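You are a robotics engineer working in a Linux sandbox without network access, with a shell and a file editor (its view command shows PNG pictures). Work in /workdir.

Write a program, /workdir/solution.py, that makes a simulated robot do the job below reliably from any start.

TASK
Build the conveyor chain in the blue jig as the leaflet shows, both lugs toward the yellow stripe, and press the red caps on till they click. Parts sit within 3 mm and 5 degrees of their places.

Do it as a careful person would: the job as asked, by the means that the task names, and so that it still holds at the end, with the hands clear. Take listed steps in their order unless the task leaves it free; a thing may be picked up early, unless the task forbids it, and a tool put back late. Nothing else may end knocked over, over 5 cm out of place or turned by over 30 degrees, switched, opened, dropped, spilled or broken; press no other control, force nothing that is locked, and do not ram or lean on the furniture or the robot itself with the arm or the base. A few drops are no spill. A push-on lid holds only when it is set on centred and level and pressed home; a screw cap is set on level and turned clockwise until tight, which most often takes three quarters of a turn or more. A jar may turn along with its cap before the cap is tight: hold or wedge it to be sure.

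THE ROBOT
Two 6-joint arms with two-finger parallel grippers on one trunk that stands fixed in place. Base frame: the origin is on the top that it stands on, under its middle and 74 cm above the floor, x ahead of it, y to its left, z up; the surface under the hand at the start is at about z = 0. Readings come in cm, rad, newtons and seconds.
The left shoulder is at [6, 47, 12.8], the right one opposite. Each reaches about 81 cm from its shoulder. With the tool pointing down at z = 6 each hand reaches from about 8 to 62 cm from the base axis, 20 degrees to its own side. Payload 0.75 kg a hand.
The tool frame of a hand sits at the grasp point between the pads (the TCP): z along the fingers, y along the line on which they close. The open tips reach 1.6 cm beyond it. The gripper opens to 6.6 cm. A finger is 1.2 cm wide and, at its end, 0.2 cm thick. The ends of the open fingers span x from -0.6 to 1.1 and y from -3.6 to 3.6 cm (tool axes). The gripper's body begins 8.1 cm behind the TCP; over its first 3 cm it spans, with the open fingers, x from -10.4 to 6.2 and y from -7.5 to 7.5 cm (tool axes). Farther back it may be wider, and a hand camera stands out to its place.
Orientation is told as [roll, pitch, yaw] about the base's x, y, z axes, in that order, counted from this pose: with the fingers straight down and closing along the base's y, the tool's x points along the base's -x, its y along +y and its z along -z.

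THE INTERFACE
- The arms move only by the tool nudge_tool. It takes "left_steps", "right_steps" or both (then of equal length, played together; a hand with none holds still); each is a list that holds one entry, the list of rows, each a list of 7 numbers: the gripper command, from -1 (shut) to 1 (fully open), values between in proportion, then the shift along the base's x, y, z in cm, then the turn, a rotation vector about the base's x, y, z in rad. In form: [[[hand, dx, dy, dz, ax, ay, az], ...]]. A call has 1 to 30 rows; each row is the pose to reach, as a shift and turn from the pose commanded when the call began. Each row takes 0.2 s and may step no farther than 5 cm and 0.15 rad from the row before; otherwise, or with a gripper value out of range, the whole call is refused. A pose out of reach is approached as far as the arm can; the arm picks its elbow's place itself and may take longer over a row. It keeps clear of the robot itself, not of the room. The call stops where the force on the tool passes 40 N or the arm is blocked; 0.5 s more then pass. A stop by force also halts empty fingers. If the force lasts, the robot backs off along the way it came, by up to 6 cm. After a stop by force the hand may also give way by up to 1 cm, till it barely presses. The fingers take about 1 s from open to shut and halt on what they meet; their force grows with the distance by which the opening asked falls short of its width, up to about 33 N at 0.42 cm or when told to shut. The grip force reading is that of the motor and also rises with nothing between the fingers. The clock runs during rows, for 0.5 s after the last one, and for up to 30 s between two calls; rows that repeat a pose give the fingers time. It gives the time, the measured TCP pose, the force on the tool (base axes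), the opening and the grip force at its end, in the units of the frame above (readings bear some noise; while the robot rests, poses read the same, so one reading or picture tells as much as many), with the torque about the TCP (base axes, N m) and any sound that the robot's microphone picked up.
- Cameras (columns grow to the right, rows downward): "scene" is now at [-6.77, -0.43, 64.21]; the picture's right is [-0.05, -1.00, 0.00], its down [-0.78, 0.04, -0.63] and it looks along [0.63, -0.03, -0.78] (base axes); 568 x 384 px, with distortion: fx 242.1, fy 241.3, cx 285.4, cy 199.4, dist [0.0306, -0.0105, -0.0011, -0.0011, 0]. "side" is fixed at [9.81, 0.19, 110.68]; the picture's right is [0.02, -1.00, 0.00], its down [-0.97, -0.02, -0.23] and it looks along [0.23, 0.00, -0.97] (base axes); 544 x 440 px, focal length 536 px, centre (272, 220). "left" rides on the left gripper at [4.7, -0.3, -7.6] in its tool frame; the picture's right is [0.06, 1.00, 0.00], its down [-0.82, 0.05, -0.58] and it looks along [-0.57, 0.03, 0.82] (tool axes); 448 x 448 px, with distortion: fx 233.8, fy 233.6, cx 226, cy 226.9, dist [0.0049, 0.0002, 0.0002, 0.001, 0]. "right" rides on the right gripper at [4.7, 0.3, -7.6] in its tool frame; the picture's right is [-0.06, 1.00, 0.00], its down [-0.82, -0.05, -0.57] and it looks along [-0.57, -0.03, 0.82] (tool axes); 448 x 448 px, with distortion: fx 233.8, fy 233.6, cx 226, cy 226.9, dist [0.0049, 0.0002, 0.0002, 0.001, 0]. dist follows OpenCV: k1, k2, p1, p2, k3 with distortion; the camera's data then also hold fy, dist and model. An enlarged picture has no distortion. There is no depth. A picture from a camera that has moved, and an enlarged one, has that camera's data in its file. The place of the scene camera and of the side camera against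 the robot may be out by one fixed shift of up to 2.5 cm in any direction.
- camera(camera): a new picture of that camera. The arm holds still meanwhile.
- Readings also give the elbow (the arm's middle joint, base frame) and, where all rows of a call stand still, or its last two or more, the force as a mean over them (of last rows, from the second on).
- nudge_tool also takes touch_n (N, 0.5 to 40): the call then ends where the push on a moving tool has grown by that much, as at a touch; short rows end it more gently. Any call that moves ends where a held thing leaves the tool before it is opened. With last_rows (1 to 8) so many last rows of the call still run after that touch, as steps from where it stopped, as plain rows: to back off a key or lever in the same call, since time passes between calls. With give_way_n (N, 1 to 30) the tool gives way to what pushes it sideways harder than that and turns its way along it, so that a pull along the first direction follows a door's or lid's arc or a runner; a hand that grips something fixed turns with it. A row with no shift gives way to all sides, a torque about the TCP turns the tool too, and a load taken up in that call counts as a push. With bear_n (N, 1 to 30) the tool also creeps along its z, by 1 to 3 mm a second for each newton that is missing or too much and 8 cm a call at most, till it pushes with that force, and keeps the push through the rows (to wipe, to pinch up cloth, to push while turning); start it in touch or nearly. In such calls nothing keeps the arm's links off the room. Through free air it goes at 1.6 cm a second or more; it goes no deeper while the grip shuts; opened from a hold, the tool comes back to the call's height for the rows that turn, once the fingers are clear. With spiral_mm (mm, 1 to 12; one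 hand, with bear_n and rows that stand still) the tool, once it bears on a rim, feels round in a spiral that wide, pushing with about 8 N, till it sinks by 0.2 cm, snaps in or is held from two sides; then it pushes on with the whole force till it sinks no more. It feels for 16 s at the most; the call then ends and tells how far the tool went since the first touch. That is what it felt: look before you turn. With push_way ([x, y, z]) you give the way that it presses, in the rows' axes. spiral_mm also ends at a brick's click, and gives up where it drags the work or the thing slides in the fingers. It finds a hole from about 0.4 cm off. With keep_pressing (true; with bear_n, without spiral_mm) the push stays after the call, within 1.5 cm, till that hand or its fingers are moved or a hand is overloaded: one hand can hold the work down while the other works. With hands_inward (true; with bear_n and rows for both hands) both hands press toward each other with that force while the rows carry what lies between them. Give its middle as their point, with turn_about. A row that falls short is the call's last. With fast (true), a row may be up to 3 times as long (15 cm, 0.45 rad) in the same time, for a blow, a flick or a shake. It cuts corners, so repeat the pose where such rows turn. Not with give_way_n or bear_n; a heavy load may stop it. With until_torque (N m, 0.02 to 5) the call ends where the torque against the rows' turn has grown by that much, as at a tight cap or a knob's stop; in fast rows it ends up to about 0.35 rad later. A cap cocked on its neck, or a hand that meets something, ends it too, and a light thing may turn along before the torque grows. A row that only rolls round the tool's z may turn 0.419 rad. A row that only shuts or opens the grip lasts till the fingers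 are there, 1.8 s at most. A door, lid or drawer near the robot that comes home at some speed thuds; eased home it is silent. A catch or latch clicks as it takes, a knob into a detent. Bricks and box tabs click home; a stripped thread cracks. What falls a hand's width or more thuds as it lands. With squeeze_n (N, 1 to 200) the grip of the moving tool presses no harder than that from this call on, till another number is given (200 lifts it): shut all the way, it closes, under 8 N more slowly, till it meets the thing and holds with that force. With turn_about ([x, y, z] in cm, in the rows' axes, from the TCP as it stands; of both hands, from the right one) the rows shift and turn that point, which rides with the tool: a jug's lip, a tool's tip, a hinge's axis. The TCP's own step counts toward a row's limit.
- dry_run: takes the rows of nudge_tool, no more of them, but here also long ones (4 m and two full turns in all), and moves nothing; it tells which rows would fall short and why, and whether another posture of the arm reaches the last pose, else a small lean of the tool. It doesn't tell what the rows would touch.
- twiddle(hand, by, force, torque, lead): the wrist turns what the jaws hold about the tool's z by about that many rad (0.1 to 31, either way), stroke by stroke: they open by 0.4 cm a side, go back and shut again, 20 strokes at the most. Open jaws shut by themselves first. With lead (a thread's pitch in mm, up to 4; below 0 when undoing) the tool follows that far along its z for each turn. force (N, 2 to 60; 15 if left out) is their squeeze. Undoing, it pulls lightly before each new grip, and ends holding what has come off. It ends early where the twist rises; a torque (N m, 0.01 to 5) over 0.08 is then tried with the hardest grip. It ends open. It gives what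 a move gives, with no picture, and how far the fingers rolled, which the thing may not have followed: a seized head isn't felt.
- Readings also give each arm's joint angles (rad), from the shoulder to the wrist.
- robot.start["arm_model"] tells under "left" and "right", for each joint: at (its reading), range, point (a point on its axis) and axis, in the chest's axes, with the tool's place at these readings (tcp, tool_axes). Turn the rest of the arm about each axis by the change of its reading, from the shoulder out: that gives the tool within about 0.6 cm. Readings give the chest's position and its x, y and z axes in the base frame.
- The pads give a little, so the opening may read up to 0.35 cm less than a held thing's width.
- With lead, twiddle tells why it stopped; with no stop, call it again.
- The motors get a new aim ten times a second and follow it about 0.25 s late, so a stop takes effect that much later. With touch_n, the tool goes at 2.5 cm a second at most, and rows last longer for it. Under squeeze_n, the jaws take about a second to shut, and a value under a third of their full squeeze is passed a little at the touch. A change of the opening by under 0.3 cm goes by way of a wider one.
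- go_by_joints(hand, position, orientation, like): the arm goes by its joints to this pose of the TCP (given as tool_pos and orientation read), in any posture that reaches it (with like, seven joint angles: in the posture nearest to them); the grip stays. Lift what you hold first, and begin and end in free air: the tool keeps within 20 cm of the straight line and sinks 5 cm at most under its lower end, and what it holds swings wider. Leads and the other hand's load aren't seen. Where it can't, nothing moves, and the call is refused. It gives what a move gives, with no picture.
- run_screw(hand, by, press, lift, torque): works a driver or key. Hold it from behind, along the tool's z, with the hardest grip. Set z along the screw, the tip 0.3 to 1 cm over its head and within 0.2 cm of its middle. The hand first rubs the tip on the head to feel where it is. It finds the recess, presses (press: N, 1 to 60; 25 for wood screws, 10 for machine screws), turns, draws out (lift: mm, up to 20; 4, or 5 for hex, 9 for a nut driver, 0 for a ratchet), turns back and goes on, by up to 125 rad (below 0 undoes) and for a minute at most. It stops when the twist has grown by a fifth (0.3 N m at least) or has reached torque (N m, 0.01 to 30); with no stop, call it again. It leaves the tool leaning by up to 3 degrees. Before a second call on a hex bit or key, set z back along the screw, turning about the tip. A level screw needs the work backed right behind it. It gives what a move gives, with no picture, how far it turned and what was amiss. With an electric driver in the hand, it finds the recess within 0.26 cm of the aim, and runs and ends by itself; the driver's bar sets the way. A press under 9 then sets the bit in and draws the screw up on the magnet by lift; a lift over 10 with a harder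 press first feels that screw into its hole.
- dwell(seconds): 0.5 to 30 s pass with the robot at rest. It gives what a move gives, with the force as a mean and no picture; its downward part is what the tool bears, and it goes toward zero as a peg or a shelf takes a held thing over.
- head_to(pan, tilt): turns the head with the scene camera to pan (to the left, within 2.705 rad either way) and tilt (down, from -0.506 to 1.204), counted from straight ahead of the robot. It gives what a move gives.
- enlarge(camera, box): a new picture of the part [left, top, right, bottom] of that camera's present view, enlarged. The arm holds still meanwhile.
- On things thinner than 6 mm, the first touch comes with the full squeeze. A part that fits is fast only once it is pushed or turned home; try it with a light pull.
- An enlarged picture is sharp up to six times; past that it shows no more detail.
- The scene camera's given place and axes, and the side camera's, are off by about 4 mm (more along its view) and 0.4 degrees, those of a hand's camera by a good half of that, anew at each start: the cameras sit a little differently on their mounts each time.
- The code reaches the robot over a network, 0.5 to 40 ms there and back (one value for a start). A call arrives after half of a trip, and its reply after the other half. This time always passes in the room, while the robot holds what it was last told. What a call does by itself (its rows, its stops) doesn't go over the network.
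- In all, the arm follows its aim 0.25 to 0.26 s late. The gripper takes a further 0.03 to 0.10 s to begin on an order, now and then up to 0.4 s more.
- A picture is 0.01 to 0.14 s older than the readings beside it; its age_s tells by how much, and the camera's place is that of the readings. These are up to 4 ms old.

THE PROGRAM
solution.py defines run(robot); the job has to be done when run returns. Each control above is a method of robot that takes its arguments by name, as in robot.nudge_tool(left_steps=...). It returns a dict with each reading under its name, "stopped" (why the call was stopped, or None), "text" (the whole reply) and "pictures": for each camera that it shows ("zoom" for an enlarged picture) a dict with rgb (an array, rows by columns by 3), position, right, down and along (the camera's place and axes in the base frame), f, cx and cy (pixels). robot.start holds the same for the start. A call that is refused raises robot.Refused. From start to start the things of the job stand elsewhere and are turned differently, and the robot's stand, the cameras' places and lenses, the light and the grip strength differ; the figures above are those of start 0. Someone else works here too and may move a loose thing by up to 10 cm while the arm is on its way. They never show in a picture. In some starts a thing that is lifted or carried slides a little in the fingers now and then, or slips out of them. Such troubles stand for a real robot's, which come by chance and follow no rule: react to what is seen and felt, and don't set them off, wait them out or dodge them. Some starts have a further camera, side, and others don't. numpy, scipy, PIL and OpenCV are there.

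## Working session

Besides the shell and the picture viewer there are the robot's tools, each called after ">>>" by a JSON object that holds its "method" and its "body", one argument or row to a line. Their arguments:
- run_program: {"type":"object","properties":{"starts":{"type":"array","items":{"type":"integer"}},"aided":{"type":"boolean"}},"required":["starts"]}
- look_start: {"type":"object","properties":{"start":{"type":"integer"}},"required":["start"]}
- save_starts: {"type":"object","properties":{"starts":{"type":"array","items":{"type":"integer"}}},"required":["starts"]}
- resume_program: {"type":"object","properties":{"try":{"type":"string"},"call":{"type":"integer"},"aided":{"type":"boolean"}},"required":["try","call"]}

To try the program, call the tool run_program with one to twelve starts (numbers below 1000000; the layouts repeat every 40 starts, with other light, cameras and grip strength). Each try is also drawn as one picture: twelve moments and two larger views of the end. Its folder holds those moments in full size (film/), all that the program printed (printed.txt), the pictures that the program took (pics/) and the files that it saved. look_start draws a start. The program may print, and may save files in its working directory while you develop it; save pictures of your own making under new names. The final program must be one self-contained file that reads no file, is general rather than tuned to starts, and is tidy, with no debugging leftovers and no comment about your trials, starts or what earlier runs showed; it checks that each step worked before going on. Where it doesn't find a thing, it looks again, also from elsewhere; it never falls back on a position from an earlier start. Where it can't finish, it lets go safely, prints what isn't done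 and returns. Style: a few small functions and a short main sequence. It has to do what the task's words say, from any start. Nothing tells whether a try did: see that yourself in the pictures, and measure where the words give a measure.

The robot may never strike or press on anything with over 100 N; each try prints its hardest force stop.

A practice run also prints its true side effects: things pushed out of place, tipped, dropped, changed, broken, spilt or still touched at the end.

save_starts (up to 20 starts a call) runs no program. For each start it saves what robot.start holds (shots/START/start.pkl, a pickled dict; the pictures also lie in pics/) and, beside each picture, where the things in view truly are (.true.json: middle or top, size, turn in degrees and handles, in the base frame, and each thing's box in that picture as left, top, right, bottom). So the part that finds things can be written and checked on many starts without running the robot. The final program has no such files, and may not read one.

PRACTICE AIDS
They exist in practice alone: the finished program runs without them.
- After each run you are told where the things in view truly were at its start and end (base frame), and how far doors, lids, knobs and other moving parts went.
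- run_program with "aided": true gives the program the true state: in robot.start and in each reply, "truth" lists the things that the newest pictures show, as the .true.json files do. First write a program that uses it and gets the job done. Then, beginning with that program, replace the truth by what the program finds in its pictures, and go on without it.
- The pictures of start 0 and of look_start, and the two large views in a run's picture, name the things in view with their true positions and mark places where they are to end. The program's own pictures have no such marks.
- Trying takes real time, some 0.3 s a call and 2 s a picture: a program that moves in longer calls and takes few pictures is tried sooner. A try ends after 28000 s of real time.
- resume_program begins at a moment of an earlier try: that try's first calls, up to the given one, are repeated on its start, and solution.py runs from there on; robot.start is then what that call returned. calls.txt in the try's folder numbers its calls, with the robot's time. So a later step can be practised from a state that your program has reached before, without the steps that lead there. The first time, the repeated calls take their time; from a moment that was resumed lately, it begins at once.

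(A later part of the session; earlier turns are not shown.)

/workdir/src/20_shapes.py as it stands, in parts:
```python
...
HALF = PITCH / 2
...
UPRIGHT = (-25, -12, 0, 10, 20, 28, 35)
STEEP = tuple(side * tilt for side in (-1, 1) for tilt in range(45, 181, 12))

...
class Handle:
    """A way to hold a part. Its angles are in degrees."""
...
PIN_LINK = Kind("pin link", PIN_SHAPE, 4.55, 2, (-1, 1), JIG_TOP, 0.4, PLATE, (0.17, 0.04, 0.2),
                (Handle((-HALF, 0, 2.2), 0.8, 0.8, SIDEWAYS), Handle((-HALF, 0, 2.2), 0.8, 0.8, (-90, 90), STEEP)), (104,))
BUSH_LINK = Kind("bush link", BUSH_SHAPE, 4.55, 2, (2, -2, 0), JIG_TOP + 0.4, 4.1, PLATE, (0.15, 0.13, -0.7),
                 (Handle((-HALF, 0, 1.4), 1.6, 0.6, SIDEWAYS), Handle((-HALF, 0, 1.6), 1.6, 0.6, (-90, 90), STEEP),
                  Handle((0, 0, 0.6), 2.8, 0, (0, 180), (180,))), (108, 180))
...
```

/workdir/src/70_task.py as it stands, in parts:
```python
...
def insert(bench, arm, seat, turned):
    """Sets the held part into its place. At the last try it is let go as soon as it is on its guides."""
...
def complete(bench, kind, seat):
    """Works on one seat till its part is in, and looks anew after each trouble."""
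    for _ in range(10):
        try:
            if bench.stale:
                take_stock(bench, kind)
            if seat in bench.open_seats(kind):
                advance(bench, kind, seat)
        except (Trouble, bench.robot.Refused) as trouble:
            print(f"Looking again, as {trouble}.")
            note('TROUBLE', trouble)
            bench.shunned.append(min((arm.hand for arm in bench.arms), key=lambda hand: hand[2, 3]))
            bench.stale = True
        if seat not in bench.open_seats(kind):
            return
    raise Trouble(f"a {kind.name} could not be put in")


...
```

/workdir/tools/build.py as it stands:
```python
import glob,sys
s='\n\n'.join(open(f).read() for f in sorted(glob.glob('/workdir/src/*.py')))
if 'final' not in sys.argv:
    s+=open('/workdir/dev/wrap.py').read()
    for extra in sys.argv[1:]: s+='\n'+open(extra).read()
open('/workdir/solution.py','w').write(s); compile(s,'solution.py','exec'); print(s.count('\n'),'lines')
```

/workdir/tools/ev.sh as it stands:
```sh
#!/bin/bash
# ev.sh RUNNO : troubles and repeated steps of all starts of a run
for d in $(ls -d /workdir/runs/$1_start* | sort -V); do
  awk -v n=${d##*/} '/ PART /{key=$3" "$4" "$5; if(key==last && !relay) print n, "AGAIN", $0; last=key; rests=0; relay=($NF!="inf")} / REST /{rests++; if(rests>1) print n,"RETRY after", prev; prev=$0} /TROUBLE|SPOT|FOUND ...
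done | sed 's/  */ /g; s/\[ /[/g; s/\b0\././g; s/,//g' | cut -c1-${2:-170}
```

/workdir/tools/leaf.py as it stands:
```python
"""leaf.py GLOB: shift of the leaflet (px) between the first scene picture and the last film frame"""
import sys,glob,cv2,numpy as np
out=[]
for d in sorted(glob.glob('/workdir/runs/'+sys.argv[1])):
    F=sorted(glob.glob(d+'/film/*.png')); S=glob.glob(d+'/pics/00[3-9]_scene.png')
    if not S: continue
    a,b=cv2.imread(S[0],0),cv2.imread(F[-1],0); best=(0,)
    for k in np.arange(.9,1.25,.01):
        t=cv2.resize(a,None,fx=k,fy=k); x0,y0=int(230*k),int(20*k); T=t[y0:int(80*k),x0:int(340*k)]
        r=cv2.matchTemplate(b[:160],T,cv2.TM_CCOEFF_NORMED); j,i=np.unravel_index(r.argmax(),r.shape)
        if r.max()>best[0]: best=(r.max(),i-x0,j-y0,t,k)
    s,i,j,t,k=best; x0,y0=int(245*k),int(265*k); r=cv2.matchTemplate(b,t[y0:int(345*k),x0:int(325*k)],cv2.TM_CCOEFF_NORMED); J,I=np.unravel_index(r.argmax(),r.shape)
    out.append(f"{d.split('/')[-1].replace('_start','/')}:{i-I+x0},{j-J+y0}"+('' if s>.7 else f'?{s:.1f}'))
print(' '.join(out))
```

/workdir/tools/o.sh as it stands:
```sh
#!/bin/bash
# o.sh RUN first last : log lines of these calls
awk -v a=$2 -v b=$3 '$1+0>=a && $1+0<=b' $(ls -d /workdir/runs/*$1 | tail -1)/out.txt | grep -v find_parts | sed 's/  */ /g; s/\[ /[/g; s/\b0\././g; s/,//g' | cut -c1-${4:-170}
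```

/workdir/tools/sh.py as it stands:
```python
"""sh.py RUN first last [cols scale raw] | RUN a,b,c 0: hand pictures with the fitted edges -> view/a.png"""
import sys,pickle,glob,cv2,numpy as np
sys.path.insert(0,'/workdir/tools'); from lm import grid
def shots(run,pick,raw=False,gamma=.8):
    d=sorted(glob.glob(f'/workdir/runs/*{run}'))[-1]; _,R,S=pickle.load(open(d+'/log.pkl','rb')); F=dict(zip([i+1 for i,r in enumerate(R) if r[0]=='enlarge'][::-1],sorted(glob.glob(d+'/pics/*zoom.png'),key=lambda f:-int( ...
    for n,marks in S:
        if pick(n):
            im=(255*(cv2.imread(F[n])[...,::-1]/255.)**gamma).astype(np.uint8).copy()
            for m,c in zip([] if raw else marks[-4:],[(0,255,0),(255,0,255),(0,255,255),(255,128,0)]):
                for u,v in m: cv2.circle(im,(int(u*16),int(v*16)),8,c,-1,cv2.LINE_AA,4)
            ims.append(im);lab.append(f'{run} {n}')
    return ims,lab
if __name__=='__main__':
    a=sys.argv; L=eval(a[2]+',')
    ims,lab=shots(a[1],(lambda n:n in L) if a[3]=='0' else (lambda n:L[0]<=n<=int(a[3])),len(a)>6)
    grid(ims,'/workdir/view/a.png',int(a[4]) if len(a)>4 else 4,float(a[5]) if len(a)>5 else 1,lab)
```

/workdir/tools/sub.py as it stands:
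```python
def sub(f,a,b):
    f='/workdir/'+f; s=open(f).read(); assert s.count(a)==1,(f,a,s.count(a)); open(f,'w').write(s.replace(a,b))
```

```bash
cd /workdir && bash tools/o.sh 022_start138 790 872 170 | grep -v "find_lying\|ROUTE" | cut -c1-150
```

```text
 790 SPOT [53.75 -66. ] .65 none
 790 PART roller -.50 [18.63 -45.93 . ] right 5.12 [28. 90. 165.] 5.15
 791 r move 1250.60 [23.62 -45.85 10.64] [.16 .08 .64 -.03 -.91 .54] w 6.60 F [5.0 -.6 -.7]
 792 r settle 1252.10 [21.85 -45.89 6.94] [.18 .04 .32 -.32 -.11 -.06] w 6.60 F [.5 .5 2.3]
 793 fit learn 213 .81 [.16 .04 .07 .52 -.16 -. ] z .06
 794 r move 1254.30 [19.78 -45.95 2.68] [.08 -.03 -.03 -. .27 -.08] w 4.60 F [1.6 1.2 1.7]
 795 r settle 1255.80 [19.58 -45.94 2.22] [.11 -.03 -.05 .1 -.07 .28] w 4.60 F [.8 .4 2.7]
 796 fit pick 194 .79 [-.05 .01 -.02 .08 -. -.18] z .04
 797 r settle 1257.40 [18.71 -45.99 .96] [-.09 -.03 -.05 -.02 .01 -.06] w 4.60 F [.3 1.7 3.1]
 798 r move 1258.70 [18.57 -46. .55] [.05 -.04 .06 -.01 -.04 -.05] w 4.60 F [1.1 .2 2.2]
 798 PICK roller [-.01 .04 .08 -.01 .04 -.05]
 799 r grip 1259.70 [18.57 -46. .54] w 3.30 F [2.2 -.6 .4]
 800 r move 1262.20 [23.36 -46.02 10.18] [-.22 .07 .18 .02 -.41 -.2 ] w 3.30 F [-.4 .9 -2.9]
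 801 r move 1265.80 [26.7 -2.66 9.46] [-.2 -.11 -.54 -.51 .42 .07] w 3.30 F [-5.2 -8.2 -1.3]
 802 r settle 1267.30 [26.81 -2.6 8.22] [-.09 -.05 -.27 -.51 .42 -.31] w 3.30 F [.3 .5 1.9]
 803 fit see_load 159 .77 [-.01 .01 -.03 .09 -.41 -.12] z 7.69
 803 fit see_load 158 .78 [-.01 .01 -.03 -.34 -.43 -1.02] z 7.69
 803 HELD [-.41 .01 -.38 -21.41 21.55 -87.59]
 803 fit learn 718 .69 [.09 -.02 .07 -.02 -.12 .1 ] z .07
 803 ALIGN [.18 .05 -2.63 .51 -.97 .48]
 804 r settle 1269.10 [27.1 -2.58 6.87] [.12 -.01 -.06 .23 -.02 .33] w 3.30 F [1.3 1.8 2.7]
 805 r move 1270.80 [26.99 -2.52 5.56] [.01 .04 -.03 -.02 -.01 -.08] w 3.30 F [.7 .4 2.9]
 806 r settle 1272.40 [26.83 -2.57 5.66] [-.15 -.01 .07 -.2 -.07 -.06] w 3.30 F [-.1 1.6 2.0]
 807 r settle 1273.90 [27.04 -2.58 5.45] [.06 -.02 -.14 -.01 .05 -.19] w 3.30 F [.9 .9 2.7]
 808 fit see_load 159 .76 [. . . .14 .04 -.17] z 4.93
 808 fit see_load 159 .77 [-. -.01 . -.99 . -2.41] z 4.92
 808 HELD [-.41 .01 -.38 -21.31 21.73 -87.72]
 808 fit align 654 .67 [.02 -. -.05 -.12 .02 -.04] z .02
 808 ALIGN [-.05 .04 .09 .17 -.17 .23]
 809 r move 1275.70 [27. -2.57 4.62] [-. -.03 .07 .03 .12 -.21] w 3.30 F [.7 .6 2.8]
 810 r move 1277.20 [26.99 -2.58 3.7 ] [-.01 -.03 -.02 -.07 .15 .03] w 3.30 F [1.3 .7 2.6]
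 811 r move 1278.70 [26.94 -2.63 2.86] [-.06 -.08 .06 -.07 .15 -.07] w 3.30 F [.1 .0 4.0]
 812 r move 1280.00 [26.92 -2.62 2.85] [-.08 -.07 .37 .06 .23 -.01] w 3.30 F [-1.6 -1.8 5.0]
 812 REST roller [.07 -.08 .02 -.23 .06 -.01]
 813 r grip 1281.00 [26.92 -2.61 2.86] w 3.30 F [4.8 5.2 .1]
 814 r grip 1282.30 [26.92 -2.61 2.86] w 4.60 F [1.4 2.1 .6]
 815 r move 1284.00 [26.75 -2.7 5.23] [-.16 -.09 -.14 -.05 .55 .24] w 4.60 F [-1.0 -1.3 -3.8]
 816 fit inspect 586 .70 [.01 -. .01 .08 .08 -. ] z .02
 816 fit inspect 173 .73 [.06 -.06 .04 -1.11 -.18 -.01] z 2.36
 816 fit inspect 177 .72 [.16 -.06 -.72 -1.08 -3.59 -.2 ] z 2.36
 816 SEATED roller -.50 [.06 -.06 .04 -1.11 -.18 -.01] .73
 816 fit inspect 101 .09 [.01 -.1 -. -. -. -. ] z .01
 816 PART roller .50 [32.33 -48.6 . ] right .06 [10. 90. 90.] inf
 817 r move 1286.80 [26.59 -2.8 9.92] [-.16 -.11 -.08 -.02 .3 .37] w 4.60 F [.3 .1 -3.9]
 818 r move 1290.60 [33.33 -48.5 10.24] [-.11 .1 .24 .48 .44 -.14] w 4.60 F [-4.6 .9 -.3]
 819 r settle 1292.20 [33.34 -48.49 7.6 ] [-.1 .11 .41 .49 -.07 .44] w 4.60 F [.4 -.3 2.3]
 820 fit learn 212 .81 [.18 -.09 -.02 .45 .25 -.01] z -.01
 821 r move 1294.20 [32.95 -48.82 2.72] [.11 -.1 -.02 .13 .36 -.26] w 4.60 F [.7 1.3 1.9]
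 822 r settle 1295.70 [32.92 -48.73 2.24] [.17 -.02 -.01 -.15 .08 .2 ] w 4.60 F [.8 .9 2.5]
 823 fit pick 211 .87 [-.06 -.01 -.04 -.06 -.06 -. ] z -.06
 824 r settle 1297.30 [32.39 -48.88 .9 ] [-.12 -.12 .08 .15 .19 -.12] w 4.60 F [1.5 -.1 2.8]
 825 r settle 1298.80 [32.52 -48.64 .89] [.02 .12 .07 -.08 .02 -.08] w 4.60 F [1.6 2.0 1.9]
 826 r settle 1300.30 [32.59 -48.83 .68] [.08 -.06 -.14 -.07 .13 .04] w 4.60 F [2.1 .8 2.0]
 827 r move 1301.60 [32.4 -48.88 .16] [. -.12 -.07 -.12 -.09 -.05] w 4.60 F [1.2 -.7 2.2]
 827 PICK roller [-.01 .12 -.07 .11 .09 -.07]
 828 r grip 1302.60 [32.42 -48.84 .15] w 3.28 F [5.2 -.2 .2]
 829 r move 1304.90 [32.17 -48.77 10.15] [-.25 .07 .15 -.04 -.51 -.1 ] w 3.28 F [-.2 .2 -4.2]
 830 r move 1308.80 [26.65 -8.87 9.73] [-.33 -.05 -.27 -.63 .34 .14] w 3.28 F [-3.0 -5.8 -.5]
 831 r settle 1310.30 [26.84 -8.83 8.18] [-.14 -.01 -.02 -.23 .11 -.37] w 3.28 F [.0 1.9 2.7]
 832 fit see_load 170 .67 [.02 .01 .1 .09 .43 -.14] z 8.08
 832 fit see_load 170 .67 [.02 .01 .1 .06 .47 -.31] z 8.08
 832 HELD [-.1 .01 -.08 -7.85 8.02 -89.23]
 832 fit learn 1178 .67 [-.02 -.17 -.02 -.37 -.16 -.1 ] z -.04
 832 ALIGN [.11 -.12 -3.11 .29 -.39 .4 ]
 833 r settle 1312.20 [27. -8.88 6.4 ] [.05 .06 -.1 -.13 .06 .2 ] w 3.28 F [.4 2.0 3.1]
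 834 r move 1313.90 [27. -8.96 5.02] [.05 -.01 -.06 -.18 -.04 -.08] w 3.28 F [.6 1.3 3.2]
 835 r settle 1315.40 [26.84 -9. 4.91] [-.11 -.05 -.16 -.13 -.27 .06] w 3.28 F [-.3 -.6 1.2]
 836 r settle 1316.90 [27.05 -9.01 5.14] [.09 -.07 .07 .1 .01 .1 ] w 3.28 F [.9 .5 2.1]
 837 r settle 1318.50 [26.91 -8.91 4.99] [-.04 .04 -.09 .21 -.17 -.2 ] w 3.28 F [1.0 1.4 2.4]
 838 fit see_load 170 .68 [-.02 .01 -.03 .27 .1 -.01] z 4.85
 838 fit see_load 170 .68 [-.02 .01 -.03 .39 .15 -.08] z 4.85
 838 HELD [-.13 .02 -.11 -7.71 8.31 -89.21]
 838 fit align 972 .65 [.02 .03 -.05 -.1 -.14 -.04] z -.10
 838 ALIGN [.07 .01 .07 -.22 -.24 .14]
 839 r move 1320.20 [26.93 -8.77 4.36] [-.07 .15 .27 .33 .14 .25] w 3.28 F [.9 .4 7.9]
 840 r move 1321.80 [26.99 -8.67 4.33] [-.01 .25 .87 .5 .07 .13] w 3.28 F [-1.4 -1.5 11.1]
 840 REST roller [-.23 . 1.97 -.07 .5 .13]
 841 r move 1323.30 [26.91 -8.72 5.9 ] [-.08 -.05 .17 -.17 .28 .25] w 3.28 F [.5 -.1 -4.2]
 842 fit see_load 170 .66 [.04 -.02 .05 -.44 -.04 .33] z 5.83
 842 fit see_load 168 .66 [.04 -.03 .05 -.63 -.1 .04] z 5.83
 842 HELD [-.09 -. -.06 -8.04 7.91 -88.93]
 842 fit learn 1074 .65 [. -.13 -.05 -.55 -.14 -.17] z -.07
 842 ALIGN [.05 -.19 -.87 -.46 .3 -.66]
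 843 r settle 1325.10 [26.85 -8.75 5.14] [-.11 .16 .11 -.14 .11 .11] w 3.28 F [.5 1.0 2.8]
 844 r settle 1326.60 [26.92 -8.95 5.08] [-.05 -.05 .04 .08 -.12 -.04] w 3.28 F [.5 1.4 3.1]
 845 fit see_load 171 .68 [-.04 .02 -.04 .53 .61 -.16] z 4.95
 845 fit see_load 170 .68 [-.04 .02 -.04 .62 .64 .2 ] z 4.95
 845 HELD [-.13 .02 -.1 -8.1 8.82 -89.01]
 845 fit align 974 .65 [-.01 .01 . -.03 -.1 -.01] z -.07
 845 ALIGN [.05 .09 .01 .5 -.54 .09]
 846 r settle 1328.40 [27.13 -8.94 5.18] [.16 -.07 .1 .27 .06 -.22] w 3.28 F [-.8 2.0 2.4]
 847 r settle 1329.90 [26.98 -8.85 4.95] [.01 .02 -.13 -.35 .03 .17] w 3.28 F [-.3 .0 1.8]
 848 r move 1331.40 [26.96 -8.78 4.34] [-.02 .12 .29 .05 .18 .1 ] w 3.28 F [1.9 2.0 10.6]
 849 r move 1333.00 [27.06 -8.61 4.29] [.08 .28 .85 .73 -.18 -.07] w 3.30 F [-.4 -2.3 16.0]
 849 REST roller [-.27 .08 1.91 .17 .73 -.08]
 850 r move 1334.50 [26.88 -8.75 5.75] [-.18 -.14 .02 .11 .15 .12] w 3.30 F [1.1 .5 -3.5]
 851 fit see_load 174 .68 [-.01 . .03 .56 .89 -.17] z 5.66
 851 fit see_load 174 .70 [-. . .03 .4 .86 -1.22] z 5.65
 851 HELD [-.14 .03 -.07 -8.34 9.97 -89.07]
 851 fit learn 1047 .65 [. -.1 -.04 -.64 -.16 -.23] z -.08
 851 ALIGN [.11 -.07 -.7 -.03 -.49 -.03]
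 852 r settle 1336.30 [26.91 -8.83 5.06] [-.08 -.01 .01 .02 .05 .01] w 3.30 F [.0 1.9 3.2]
 853 r settle 1337.90 [26.91 -8.9 5.04] [-.08 -.07 -.01 -.09 .06 .13] w 3.30 F [-.9 -.1 1.7]
 854 r settle 1339.40 [27.09 -8.85 5.08] [.1 -.03 .02 .13 -.18 -.2 ] w 3.30 F [-.5 1.7 2.0]
 855 r settle 1340.90 [26.97 -8.87 5.12] [-.02 -.04 .07 -.09 .11 .14] w 3.30 F [.5 .9 2.6]
 856 fit see_load 175 .66 [. .01 -.01 .38 -.14 -.16] z 5.02
 856 fit see_load 175 .66 [-. .01 -.02 .24 -.11 -1.87] z 5.01
 856 HELD [-.13 .04 -.08 -7.92 10.18 -89.2 ]
 856 fit align 999 .65 [-.01 .01 -.01 -.09 -. .05] z -.09
 856 ALIGN [.02 .05 -.06 -.13 -.52 -. ]
 857 r move 1342.70 [27.08 -8.78 4.32] [.08 .07 .1 .35 .07 -.07] w 3.30 F [2.0 .2 4.6]
 858 r move 1344.30 [27.17 -8.55 4.28] [.18 .29 .87 .91 -.23 -.23] w 3.30 F [-.8 -3.7 16.1]
 858 REST roller [-.27 .18 1.93 .23 .91 -.23]
 859 r move 1345.80 [27.13 -8.56 5.65] [-.05 -. -.06 .11 .15 .13] w 3.30 F [-.3 .3 -4.4]
 860 fit see_load 175 .68 [.01 -.02 .04 -.07 .51 .15] z 5.59
 860 fit see_load 176 .68 [.01 -.01 .04 .07 .46 .07] z 5.59
 860 HELD [-.12 .02 -.03 -8.39 10.51 -89.03]
 860 fit learn 1085 .65 [-.01 -.06 -.04 -.74 -.14 -.24] z -.07
 860 ALIGN [-.15 -.23 -.62 -.54 .2 -.08]
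 861 r settle 1347.60 [27.1 -8.71 4.96] [.12 .08 -.07 .15 .04 -.04] w 3.30 F [.9 .7 2.6]
 862 r settle 1349.20 [26.92 -8.76 5.1 ] [-.06 .03 .07 -.24 .17 -.02] w 3.30 F [-.7 1.0 2.5]
 863 fit see_load 176 .67 [-.03 .02 -.03 .47 .53 -.11] z 5.00
 863 fit see_load 175 .68 [-.03 .03 -.03 .68 .48 -.76] z 5.01
 863 HELD [-.16 .04 -.06 -8.44 11.3 -89.07]
 863 fit align 1009 .64 [-.02 .01 .01 -.08 .03 .06] z -.06
 863 ALIGN [.06 .01 -.02 .69 -.62 .12]
 864 r move 1351.00 [27.04 -8.76 4.31] [.06 .04 .11 .19 -.24 .02] w 3.30 F [-.2 .6 6.3]
 865 r move 1352.50 [27.1 -8.52 4.27] [.12 .27 .86 1.04 -.44 -.07] w 3.30 F [-1.0 -2.3 16.7]
 865 REST roller [-.24 .13 1.89 .43 1.04 -.07]
 866 r move 1354.00 [26.92 -8.67 5.79] [-.19 -.15 .09 .11 .15 .07] w 3.30 F [-.5 -.4 -4.1]
 866 PRINT Looking again as the roller does not go in.
 866 TROUBLE the roller does not go in
 867 r move 1356.70 [26.87 -8.78 9.92] [-.05 -.11 -.08 -.01 .03 .17] w 3.30 F [-.2 -.8 -3.9]
 869 r move 1364.80 [17.96 -.29 9.61] [-.08 -.15 -.39 -1.16 .13 .02] w 3.30 F [-1.4 -9.4 -1.8]
 870 r settle 1366.30 [18. -.24 5.74] [-.04 -.1 -.3 -.68 .09 -.01] w 3.30 F [-.2 .1 2.3]
 871 r move 1367.80 [17.98 -.18 2.08] [-.06 -.04 .03 -.14 .08 .11] w 3.30 F [.8 2.0 2.0]
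 872 r move 1369.30 [17.96 -.14 1.21] [-.08 . .03 -.14 .09 .24] w 3.30 F [.6 2.1 1.5]
```

```bash
cd /workdir && python tools/sh.py 022_start138 816,832,845,876 0 2 1 raw 2>&1 | tail -2; bash tools/o.sh 022_start138 873 880 170 | grep -v "find_lying\|ROUTE" | cut -c1-150;  bash tools/o.sh 022_start138 683 687 170 | grep -v "find_lying\|ROUTE" | cut -c1-150; grep -n "PART\|SEATED" runs/022_start138/out.txt | tail -8
```

```text
 873 r move 1370.80 [17.99 -.05 .31] [-.05 .09 -. -.04 .15 .14] w 3.30 F [.8 1.4 2.0]
 874 r move 1372.30 [18.02 -.06 .12] [-.02 .08 .71 .06 .08 .17] w 3.30 F [.6 3.9 13.4]
 875 r grip 1373.30 [18. -.13 .2 ] w 3.30 F [-1.7 -7.0 -2.6]
 876 r grip 1374.70 [17.97 -.23 .26] w 4.60 F [-1.6 -6.4 -.8]
 877 r move 1376.40 [18. -.3 2.68] [.03 -.07 -.09 -.46 -.01 -.38] w 4.60 F [-.8 -.2 -5.2]
 878 r move 1378.30 [18.03 -.28 9.84] [.03 .02 -.16 -.43 -.07 -.57] w 4.60 F [.5 -.6 -3.4]
 879 r move 1383.00 [24.7 -40.03 23.59] [-.3 -.03 .59 .15 -.85 .08] w 4.60 F [.3 -.3 -2.2]
 683 r move 1086.70 [28.67 -40.23 .36] [.01 -.02 .05 .2 .07 .17] w 4.58 F [.9 .3 1.8]
 683 PICK roller [-. .02 .05 -.15 -.12 .19]
 684 r grip 1087.70 [28.66 -40.22 .37] w 3.30 F [3.1 .5 -1.3]
 685 r move 1090.00 [28.33 -40.22 10.15] [-.33 -.01 .15 .2 -.53 -.04] w 3.30 F [-.9 -.3 -4.1]
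 685 INJECT 13 23
 686 r move 1096.00 [26.74 -2.58 9.45] [-.32 .13 -.55 -.62 .11 -.11] w .00 F [-1.5 -3.6 -.5]
 686 PRINT Looking again as the roller slipped out of the fingers.
 686 TROUBLE the roller slipped out of the fingers
 687 r grip 1097.00 [26.68 -2.69 9.57] w 1.21 F [-3.8 -9.0 -2.3]
997: 785 SEATED roller -0.50 [ 0.08  0.04 -1.78  1.49  5.19 -0.5 ] 0.43
1016: 790 PART roller -0.50 [ 18.63 -45.93   0.  ] right 5.12 [ 28.  90. 165.] 5.15
1057: 816 SEATED roller -0.50 [ 0.06 -0.06  0.04 -1.11 -0.18 -0.01] 0.73
1059: 816 PART roller 0.50 [ 32.33 -48.6    0.  ] right 0.06 [10. 90. 90.] inf
1182: 925 SEATED roller 0.50 [-0.07  0.06  0.1  -1.09  0.19 -0.01] 0.77
1220: 931 PART roller 1.50 [18.05 -0.13  0.2 ] right 0.04 [  0.  90. 180.] inf
1264: 960 SEATED roller 1.50 [ 0.08  0.03 -0.01 -0.2  -1.12  0.  ] 0.76
1512:1331 PART roller 2.50 [ 51.89 -67.02   1.74] left inf [-25.  90.   0.] inf
```

View /workdir/view/a.png

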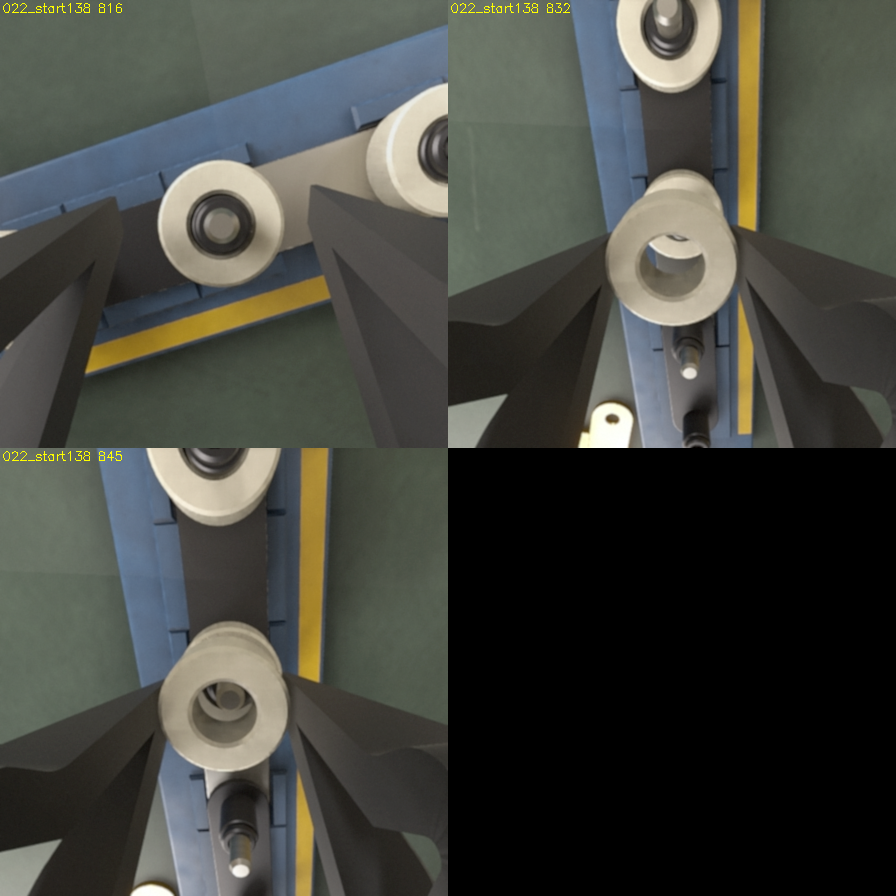

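```bash
cd /workdir && python - <<'E'
import sys
sys.path.insert(0,'tools')
from sub import sub
sub('src/20_shapes.py', '''STEEP = tuple(side * tilt for side in (-1, 1) for tilt in range(45, 181, 12))''',
'''SLANTED = tuple(side * tilt for side in (-1, 1) for tilt in range(45, 106, 12))
STEEP = tuple(side * tilt for side in (-1, 1) for tilt in range(45, 181, 12))''')
sub('src/20_shapes.py', '''Handle((-HALF, 0, 2.2), 0.8, 0.8, (-90, 90), STEEP)''', '''Handle((-HALF, 0, 2.2), 0.8, 0.8, (-90, 90), SLANTED)''')
sub('src/20_shapes.py', '''Handle((-HALF, 0, 1.6), 1.6, 0.6, (-90, 90), STEEP)''', '''Handle((-HALF, 0, 1.9), 1.6, 0.9, (-90, 90), SLANTED)''')
sub('src/70_task.py', '''f"a {kind.name} could not be put in"''', '''f"the next {kind.name} could not be put in"''')
E
cat dev/fault.py; grep -h ROUTE runs/022_start*/out.txt | awk '{print $3}' | sort -n | head -12 | tr '\n' ' '; grep -h TROUBLE runs/022_start*/out.txt | cut -d' ' -f3- | sed 's/^ *[0-9]* *//' | sort | uniq -c | sort -rn
```

```text
_F = dict(count=None)
_pick0, _run0 = pick, _run
_RATE = {"pin link": .25, "bush link": .2, "roller": .08, "inner plate": .15, "lug plate": .3, "cap": .2}


def pick(bench, part, grasp):
    _pick0(bench, part, grasp)
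    r = _F["random"]
    _F["count"] = int(r.choice([r.integers(2, 8), r.integers(8, 24)])) if r.random() < _RATE[part.kind.name] and not part.slack else None
    _F["width"] = grasp.handle.width


class _Faulty:
    def __init__(self, robot):
        self._robot = robot

    def __getattr__(self, name):
        return getattr(self._robot, name)

    def nudge_tool(self, **options):
        (key, (rows,)), = options.items()
        if _F["count"] is not None and sys._getframe(4).f_code.co_name == "travel":
            k = _F["count"]
            _F["count"] = k - len(rows) if k >= len(rows) else None
            if k < len(rows):
                rows = ([list(r) for r in rows] + [list(rows[-1]) for _ in range(k + 10 - len(rows))])[:30]
                for row in rows[k:k + 3]:
                    row[0] = 2 * (_F["width"] + 0.6) / WIDEST - 1
                note("INJECT", k, len(rows))
        return self._robot.nudge_tool(**{key: [rows]})


def _run(robot):
    _F["random"] = np.random.default_rng(int(robot.start["pictures"]["scene"]["rgb"].sum()) % 100000)
    _run0(_Faulty(robot))
1.75 1.86 1.91 1.95 1.95 2.08 2.08 2.19 2.19 2.19 2.30 2.36      15 TROUBLE something is in the way of the left hand
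      8 no further roller is found
      6 TROUBLE the bush link slipped out of the fingers
      5 TROUBLE the roller slipped out of the fingers
      4 TROUBLE the pin link slipped out of the fingers
      4 TROUBLE the lug plate slipped out of the fingers
      4 TROUBLE something is in the way of the right hand
      3 TROUBLE the inner plate slipped out of the fingers
      3 TROUBLE the cap slipped out of the fingers
      2 TROUBLE the left arm fell short (out of reach)
      2 TROUBLE the bush link is not seen where it should be
      1 the roller is out of reach
      1 TROUBLE the roller is out of reach
      1 TROUBLE the roller is not seen where it should be
      1 TROUBLE the roller does not go in
      1 TROUBLE the roller does not come to rest above its place
      1 TROUBLE the pin link is not seen where it should be
      1 TROUBLE the held pin link is not seen where it should be
      1 TROUBLE the fingers missed the bush link
      1 TROUBLE no further roller is found
```

```bash
cd /workdir && python tools/build.py dev/fault.py && python -c "import solution" && wc -l solution.py
```

```text
1607 lines
1607 solution.py
```

>>> {"method": "run_program", "body": {
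  "starts": [121,122,124,126,127,138]
}}

```text
start 121: the program ran to its end; ended at 1543 s after 979 calls; force stops 0; side effects: none; picture: runs/023_start121/film.png
truly, at the start (base frame, cm): pin link middle [15.3, 23.8, 2.3], turned 132.0 degrees; lug plate middle [28.3, -35.3, 1.4], turned -163.0 degrees; pin link middle [22.0, 7.1, 2.3], turned -6.0 degrees; lug plate middle [63.5, -34.5, 1.4], turned 42.0 degrees; bush link middle [42.8, 14.0, 1.4], turned -43.0 degrees; inner plate middle [39.2, 26.9, 1.6], turned -76.0 degrees; bush link middle [23.8, -1.9, 1.4], turned 137.0 degrees; inner plate middle [45.1, 28.3, 1.6], turned -79.0 degrees; bush link middle [44.1, -9.0, 1.4], turned 96.0 degrees; inner plate middle [50.9, 29.7, 1.6], turned -76.0 degrees; chain roller middle [23.6, -47.4, 0.9], turned 175.0 degrees; chain roller middle [15.6, -17.6, 0.9], turned -57.0 degrees; chain roller middle [30.3, -23.2, 0.9], turned 59.0 degrees; chain roller middle [50.9, -35.4, 0.9], turned -68.0 degrees; chain roller middle [23.4, -12.6, 0.9], turned -159.0 degrees; chain roller middle [38.1, -45.8, 0.9], turned 65.0 degrees
truly, at the end (base frame, cm): pin link middle [36.5, 0.3, 3.8], turned -90.0 degrees; lug plate middle [37.0, 0.3, 6.0], turned -91.0 degrees; pin link middle [36.5, -12.2, 3.8], turned 90.0 degrees; lug plate middle [37.0, -12.2, 6.0], turned -89.0 degrees; bush link middle [36.5, 6.6, 3.2], turned -89.0 degrees; inner plate middle [36.5, -18.5, 4.4], turned 90.0 degrees; bush link middle [36.5, -5.9, 3.3], turned -90.0 degrees; inner plate middle [36.4, -5.9, 4.4], turned 90.0 degrees; bush link middle [36.5, -18.6, 3.2], turned 90.0 degrees; inner plate middle [36.6, 6.6, 4.4], turned -89.0 degrees; chain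 roller middle [36.5, -21.6, 3.2], turned 53.0 degrees; chain roller middle [36.6, 3.5, 3.2], turned 151.0 degrees; chain roller middle [36.5, -2.8, 3.2], turned -46.0 degrees; chain roller middle [36.4, -9.1, 3.2], turned -142.0 degrees; chain roller middle [36.5, 9.7, 3.2], turned -171.0 degrees; chain roller middle [36.5, -15.4, 3.2], turned -44.0 degrees
leaflet [ 0.  -0.9  0. ] snaps 4 pops 0 calls 979 troubles 7 parts 30 rests 20

start 122: the program ran to its end; ended at 1131 s after 720 calls; force stops 0; side effects: none; picture: runs/023_start122/film.png
truly, at the start (base frame, cm): pin link middle [22.7, 3.1, 2.3], turned -27.0 degrees; lug plate middle [25.1, -27.3, 1.4], turned 23.0 degrees; pin link middle [16.8, 28.4, 2.3], turned -27.0 degrees; lug plate middle [24.8, -44.4, 1.4], turned 149.0 degrees; bush link middle [12.9, 19.8, 1.4], turned -19.0 degrees; inner plate middle [39.6, 27.3, 1.6], turned -94.0 degrees; bush link middle [40.5, -2.2, 1.4], turned -16.0 degrees; inner plate middle [45.6, 26.8, 1.6], turned -97.0 degrees; bush link middle [49.7, -32.4, 1.4], turned -129.0 degrees; inner plate middle [51.6, 26.3, 1.6], turned -94.0 degrees; chain roller middle [37.8, -21.4, 0.9], turned 73.0 degrees; chain roller middle [34.7, -31.1, 0.9], turned -151.0 degrees; chain roller middle [42.1, -12.7, 0.9], turned 62.0 degrees; chain roller middle [16.6, -31.0, 0.9], turned 85.0 degrees; chain roller middle [23.1, -5.8, 0.9], turned -21.0 degrees; chain roller middle [47.6, -41.9, 0.9], turned -107.0 degrees
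truly, at the end (base frame, cm): pin link middle [31.5, -7.3, 3.8], turned -90.0 degrees; lug plate middle [32.0, 5.3, 6.0], turned -90.0 degrees; pin link middle [31.5, 5.3, 3.8], turned 90.0 degrees; lug plate middle [32.1, -7.3, 6.0], turned -90.0 degrees; bush link middle [31.4, 11.6, 3.2], turned 89.0 degrees; inner plate middle [31.4, 11.7, 4.4], turned 89.0 degrees; bush link middle [31.5, -1.0, 3.3], turned -89.0 degrees; inner plate middle [31.5, -0.9, 4.4], turned -89.0 degrees; bush link middle [31.5, -13.6, 3.2], turned 90.0 degrees; inner plate middle [31.5, -13.6, 4.4], turned 90.0 degrees; chain roller middle [31.5, 2.2, 3.2], turned -32.0 degrees; chain roller middle [31.5, -10.4, 3.2], turned 119.0 degrees; chain roller middle [31.4, 8.4, 3.2], turned 93.0 degrees; chain roller middle [31.5, -4.1, 3.2], turned 44.0 degrees; chain roller middle [31.5, 14.8, 3.2], turned -52.0 degrees; chain roller middle [31.5, -16.7, 3.2], turned -152.0 degrees
leaflet [ 0.  -0.9 -0. ] snaps 4 pops 0 calls 720 troubles 2 parts 23 rests 20

start 124: the program ran to its end; ended at 1280 s after 820 calls; force stops 0; side effects: none; picture: runs/023_start124/film.png
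truly, at the start (base frame, cm): pin link middle [48.2, 0.3, 2.3], turned 99.0 degrees; lug plate middle [53.9, -24.6, 1.4], turned -132.0 degrees; pin link middle [47.5, 22.8, 2.3], turned -176.0 degrees; lug plate middle [30.3, -28.7, 1.4], turned 151.0 degrees; bush link middle [48.0, 38.4, 1.4], turned 62.0 degrees; inner plate middle [26.9, 30.7, 1.6], turned -85.0 degrees; bush link middle [43.5, 11.9, 1.4], turned 94.0 degrees; inner plate middle [32.9, 31.2, 1.6], turned -88.0 degrees; bush link middle [28.3, 11.7, 1.4], turned -53.0 degrees; inner plate middle [38.8, 31.6, 1.6], turned -85.0 degrees; chain roller middle [29.4, -14.6, 0.9], turned 158.0 degrees; chain roller middle [22.0, -20.6, 0.9], turned 119.0 degrees; chain roller middle [44.9, -22.2, 0.9], turned 111.0 degrees; chain roller middle [61.7, -39.4, 0.9], turned 114.0 degrees; chain roller middle [15.0, -1.4, 0.9], turned -131.0 degrees; chain roller middle [17.0, -32.5, 0.9], turned -170.0 degrees
truly, at the end (base frame, cm): pin link middle [36.5, -2.3, 3.8], turned 91.0 degrees; lug plate middle [37.0, 10.3, 6.0], turned -91.0 degrees; pin link middle [36.5, 10.3, 3.8], turned 90.0 degrees; lug plate middle [37.0, -2.2, 6.0], turned -89.0 degrees; bush link middle [36.5, 16.6, 3.2], turned -90.0 degrees; inner plate middle [36.5, -8.6, 4.4], turned 89.0 degrees; bush link middle [36.5, 4.0, 3.3], turned -90.0 degrees; inner plate middle [36.5, 3.9, 4.4], turned 90.0 degrees; bush link middle [36.6, -8.6, 3.2], turned -91.0 degrees; inner plate middle [36.4, 16.6, 4.4], turned 90.0 degrees; chain roller middle [36.5, 13.4, 3.2], turned -44.0 degrees; chain roller middle [36.5, 7.1, 3.2], turned -112.0 degrees; chain roller middle [36.5, 0.9, 3.2], turned 5.0 degrees; chain roller middle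 [36.5, -11.8, 3.2], turned -36.0 degrees; chain roller middle [36.5, 19.7, 3.2], turned -83.0 degrees; chain roller middle [36.6, -5.4, 3.2], turned 134.0 degrees
leaflet [-1.  -0.5 -0.1] snaps 4 pops 0 calls 820 troubles 2 parts 25 rests 20

start 126: the program ran to its end; ended at 1514 s after 996 calls; force stops 0; side effects: none; picture: runs/023_start126/film.png
truly, at the start (base frame, cm): pin link middle [28.1, 17.7, 2.3], turned 166.0 degrees; lug plate middle [10.5, -22.8, 1.4], turned -161.0 degrees; pin link middle [23.2, 28.1, 2.3], turned -95.0 degrees; lug plate middle [61.0, -34.0, 1.4], turned -114.0 degrees; bush link middle [12.6, 14.5, 1.4], turned 36.0 degrees; inner plate middle [43.2, 36.3, 1.6], turned -96.0 degrees; bush link middle [44.1, 12.6, 1.4], turned -98.0 degrees; inner plate middle [49.2, 35.6, 1.6], turned -99.0 degrees; bush link middle [45.2, -2.5, 1.4], turned 106.0 degrees; inner plate middle [55.1, 34.9, 1.6], turned -96.0 degrees; chain roller middle [25.7, -12.8, 0.9], turned 90.0 degrees; chain roller middle [41.9, -24.5, 0.9], turned -20.0 degrees; chain roller middle [33.0, -29.9, 0.9], turned 108.0 degrees; chain roller middle [48.1, -39.8, 0.9], turned 143.0 degrees; chain roller middle [24.6, -41.1, 0.9], turned 63.0 degrees; chain roller middle [30.4, -18.7, 0.9], turned 167.0 degrees
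truly, at the end (base frame, cm): pin link middle [36.5, -2.3, 3.8], turned 90.0 degrees; lug plate middle [37.0, 10.4, 6.0], turned -89.0 degrees; pin link middle [36.5, 10.4, 3.8], turned -89.0 degrees; lug plate middle [37.0, -2.3, 6.0], turned -90.0 degrees; bush link middle [36.5, 16.6, 3.2], turned 90.0 degrees; inner plate middle [36.4, 16.6, 4.4], turned -90.0 degrees; bush link middle [36.5, 4.1, 3.3], turned -90.0 degrees; inner plate middle [36.5, 4.1, 4.4], turned 90.0 degrees; bush link middle [36.5, -8.6, 3.2], turned 90.0 degrees; inner plate middle [36.5, -8.6, 4.4], turned -91.0 degrees; chain roller middle [36.5, 19.7, 3.2], turned -45.0 degrees; chain roller middle [36.6, 7.2, 3.2], turned -125.0 degrees; chain roller middle [36.5, 0.9, 3.2], turned 2.0 degrees; chain roller middle [36.6, -5.5, 3.2], turned 113.0 degrees; chain roller middle [36.6, -11.7, 3.2], turned -59.0 degrees; chain roller middle [36.4, 13.5, 3.2], turned -178.0 degrees
leaflet [-0.  -0.9 -0. ] snaps 4 pops 0 calls 996 troubles 4 parts 28 rests 21

start 127: the program ran to its end; ended at 1252 s after 804 calls; force stops 0; side effects: none; picture: runs/023_start127/film.png
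truly, at the start (base frame, cm): pin link middle [11.3, 8.4, 2.3], turned 140.0 degrees; lug plate middle [48.4, -35.1, 1.4], turned -9.0 degrees; pin link middle [22.5, 28.0, 2.3], turned 176.0 degrees; lug plate middle [46.0, -25.0, 1.4], turned 2.0 degrees; bush link middle [42.9, 24.8, 1.4], turned -27.0 degrees; inner plate middle [35.8, 38.3, 1.6], turned -77.0 degrees; bush link middle [56.1, 27.8, 1.4], turned -179.0 degrees; inner plate middle [41.6, 39.5, 1.6], turned -80.0 degrees; bush link middle [47.1, -1.8, 1.4], turned 48.0 degrees; inner plate middle [47.5, 40.8, 1.6], turned -77.0 degrees; chain roller middle [50.3, 11.2, 0.9], turned -20.0 degrees; chain roller middle [30.2, 6.3, 0.9], turned 54.0 degrees; chain roller middle [42.2, -11.7, 0.9], turned 58.0 degrees; chain roller middle [55.7, -25.2, 0.9], turned -116.0 degrees; chain roller middle [9.5, -18.9, 0.9], turned 171.0 degrees; chain roller middle [19.9, -3.5, 0.9], turned 4.0 degrees
truly, at the end (base frame, cm): pin link middle [36.5, -2.3, 3.8], turned 91.0 degrees; lug plate middle [37.0, -2.3, 6.0], turned -89.0 degrees; pin link middle [36.5, 10.3, 3.8], turned -91.0 degrees; lug plate middle [37.0, 10.4, 6.0], turned -91.0 degrees; bush link middle [36.5, 4.0, 3.3], turned -90.0 degrees; inner plate middle [36.5, -8.7, 4.4], turned 89.0 degrees; bush link middle [36.5, 16.6, 3.2], turned 90.0 degrees; inner plate middle [36.5, 4.0, 4.4], turned 90.0 degrees; bush link middle [36.5, -8.6, 3.2], turned 89.0 degrees; inner plate middle [36.6, 16.6, 4.4], turned -90.0 degrees; chain roller middle [36.5, 19.7, 3.2], turned -80.0 degrees; chain roller middle [36.5, 13.4, 3.2], turned -66.0 degrees; chain roller middle [36.5, 0.8, 3.2], turned -47.0 degrees; chain roller middle [36.4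, -11.8, 3.2], turned -41.0 degrees; chain roller middle [36.6, -5.5, 3.2], turned -10.0 degrees; chain roller middle [36.5, 7.1, 3.2], turned -116.0 degrees
leaflet [-0.  0. -0.] snaps 4 pops 0 calls 804 troubles 3 parts 26 rests 20

start 138: the program ran to its end; ended at 1427 s after 918 calls; force stops 0; side effects: none; picture: runs/023_start138/film.png
truly, at the start (base frame, cm): pin link middle [35.0, -5.0, 2.3], turned 165.0 degrees; lug plate middle [19.5, -26.2, 1.4], turned 74.0 degrees; pin link middle [11.2, 5.6, 2.3], turned -75.0 degrees; lug plate middle [49.6, -42.5, 1.4], turned 17.0 degrees; bush link middle [7.4, 20.0, 1.4], turned -155.0 degrees; inner plate middle [28.1, 26.0, 1.6], turned -76.0 degrees; bush link middle [36.0, 3.7, 1.4], turned 17.0 degrees; inner plate middle [34.0, 27.3, 1.6], turned -79.0 degrees; bush link middle [34.4, -16.0, 1.4], turned 114.0 degrees; inner plate middle [39.8, 28.7, 1.6], turned -76.0 degrees; chain roller middle [9.1, -14.9, 0.9], turned 71.0 degrees; chain roller middle [18.1, -46.3, 0.9], turned 160.0 degrees; chain roller middle [34.5, -26.6, 0.9], turned 96.0 degrees; chain roller middle [28.1, -40.6, 0.9], turned 145.0 degrees; chain roller middle [5.0, -34.1, 0.9], turned 142.0 degrees; chain roller middle [31.9, -49.1, 0.9], turned -132.0 degrees
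truly, at the end (base frame, cm): pin link middle [26.5, -12.3, 3.8], turned -90.0 degrees; lug plate middle [27.0, 0.3, 6.0], turned -90.0 degrees; pin link middle [26.5, 0.3, 3.8], turned -90.0 degrees; lug plate middle [27.1, -12.3, 6.0], turned -90.0 degrees; bush link middle [26.5, 6.6, 3.2], turned 90.0 degrees; inner plate middle [26.6, -18.6, 4.4], turned 89.0 degrees; bush link middle [26.5, -6.0, 3.3], turned -90.0 degrees; inner plate middle [26.5, -6.0, 4.4], turned 90.0 degrees; bush link middle [26.5, -18.6, 3.2], turned -91.0 degrees; inner plate middle [26.5, 6.5, 4.4], turned -90.0 degrees; chain roller middle [26.5, 9.7, 3.2], turned -117.0 degrees; chain roller middle [26.6, -15.5, 3.2], turned 169.0 degrees; chain roller middle [26.5, 3.5, 3.2], turned -152.0 degrees; chain roller middle [26.5, -9.2, 3.2], turned -139.0 degrees; chain roller middle [26.5, -2.9, 3.2], turned -158.0 degrees; chain roller middle [26.5, -21.8, 3.2], turned -42.0 degrees
leaflet [ 0. -0.  0.] snaps 4 pops 0 calls 918 troubles 8 parts 30 rests 21
```

```bash
cd /workdir && cp -r src keep/src023 && python tools/leaf.py '023_start*'; bash tools/ev.sh 023 130 | grep "TROUBLE\|RESCUE\|RETRY" | cut -c10-; grep -c INJECT runs/023_start*/out.txt
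```

```text
023/121:0,-1 023/122:0,0 023/124:-1,-1 023/126:0,0 023/127:0,-1 023/138:0,-1
121 153 TROUBLE the bush link slipped out of the fingers
121 216 TROUBLE the roller slipped out of the fingers
121 464 TROUBLE the inner plate slipped out of the fingers
121 499 TROUBLE the inner plate slipped out of the fingers
121 627 TROUBLE the lug plate slipped out of the fingers
121 687 TROUBLE the lug plate slipped out of the fingers
121 751 TROUBLE the cap slipped out of the fingers
121 772 RESCUE -.71 left [43.99 3.04 1.64 -3.13 -.18 -. ] [. . . -1.96 1.96 .47]
121 814 RESCUE -.31 left [19.02 -1.83 .92 1.19 -1.23 -1.23] [. . . 1.09 -1.09 1.28]
122 68 TROUBLE the pin link slipped out of the fingers
122 321 TROUBLE the roller slipped out of the fingers
124 285 TROUBLE the roller slipped out of the fingers
124 380 TROUBLE the roller slipped out of the fingers
124 431 RESCUE -.84 right [24.93 -23.98 1.88 1.11 1.38 1.36] [. . . -.94 .94 1.36]
126 40 TROUBLE the pin link slipped out of the fingers
126 210 TROUBLE the bush link is not seen where it should be
126 RETRY after 607 REST lug plate [. .28 1.25 .23 -.17 .19]
126 675 TROUBLE the cap slipped out of the fingers
126 719 RESCUE .61 left [29.5 11.44 .86 1.11 1.36 1.36] [. . . 1.25 -1.25 1.18]
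126 722 TROUBLE the cap is not seen where it should be
126 742 RESCUE 4.11 left [30.38 11.11 .98 .06 -2.22 -2.17] [. . . 1.09 -1.09 1.28]
126 807 RESCUE -.67 left [17.8 3.74 .93 .51 1.93 1.93] [. . . .94 -.94 1.36]
127 122 TROUBLE the bush link slipped out of the fingers
127 515 TROUBLE the lug plate slipped out of the fingers
127 705 TROUBLE the cap slipped out of the fingers
127 725 RESCUE -.89 right [21.73 -28.91 .98 .67 1.86 1.79] [. . . -.94 .94 1.36]
138 118 TROUBLE the bush link slipped out of the fingers
138 142 TROUBLE the bush link is not seen where it should be
138 203 TROUBLE the bush link slipped out of the fingers
138 328 TROUBLE the roller slipped out of the fingers
138 505 TROUBLE the inner plate slipped out of the fingers
138 554 TROUBLE the inner plate slipped out of the fingers
138 672 TROUBLE the lug plate slipped out of the fingers
138 819 TROUBLE the cap slipped out of the fingers
runs/023_start121/out.txt:6
runs/023_start122/out.txt:2
runs/023_start124/out.txt:2
runs/023_start126/out.txt:2
runs/023_start127/out.txt:3
runs/023_start138/out.txt:7
```

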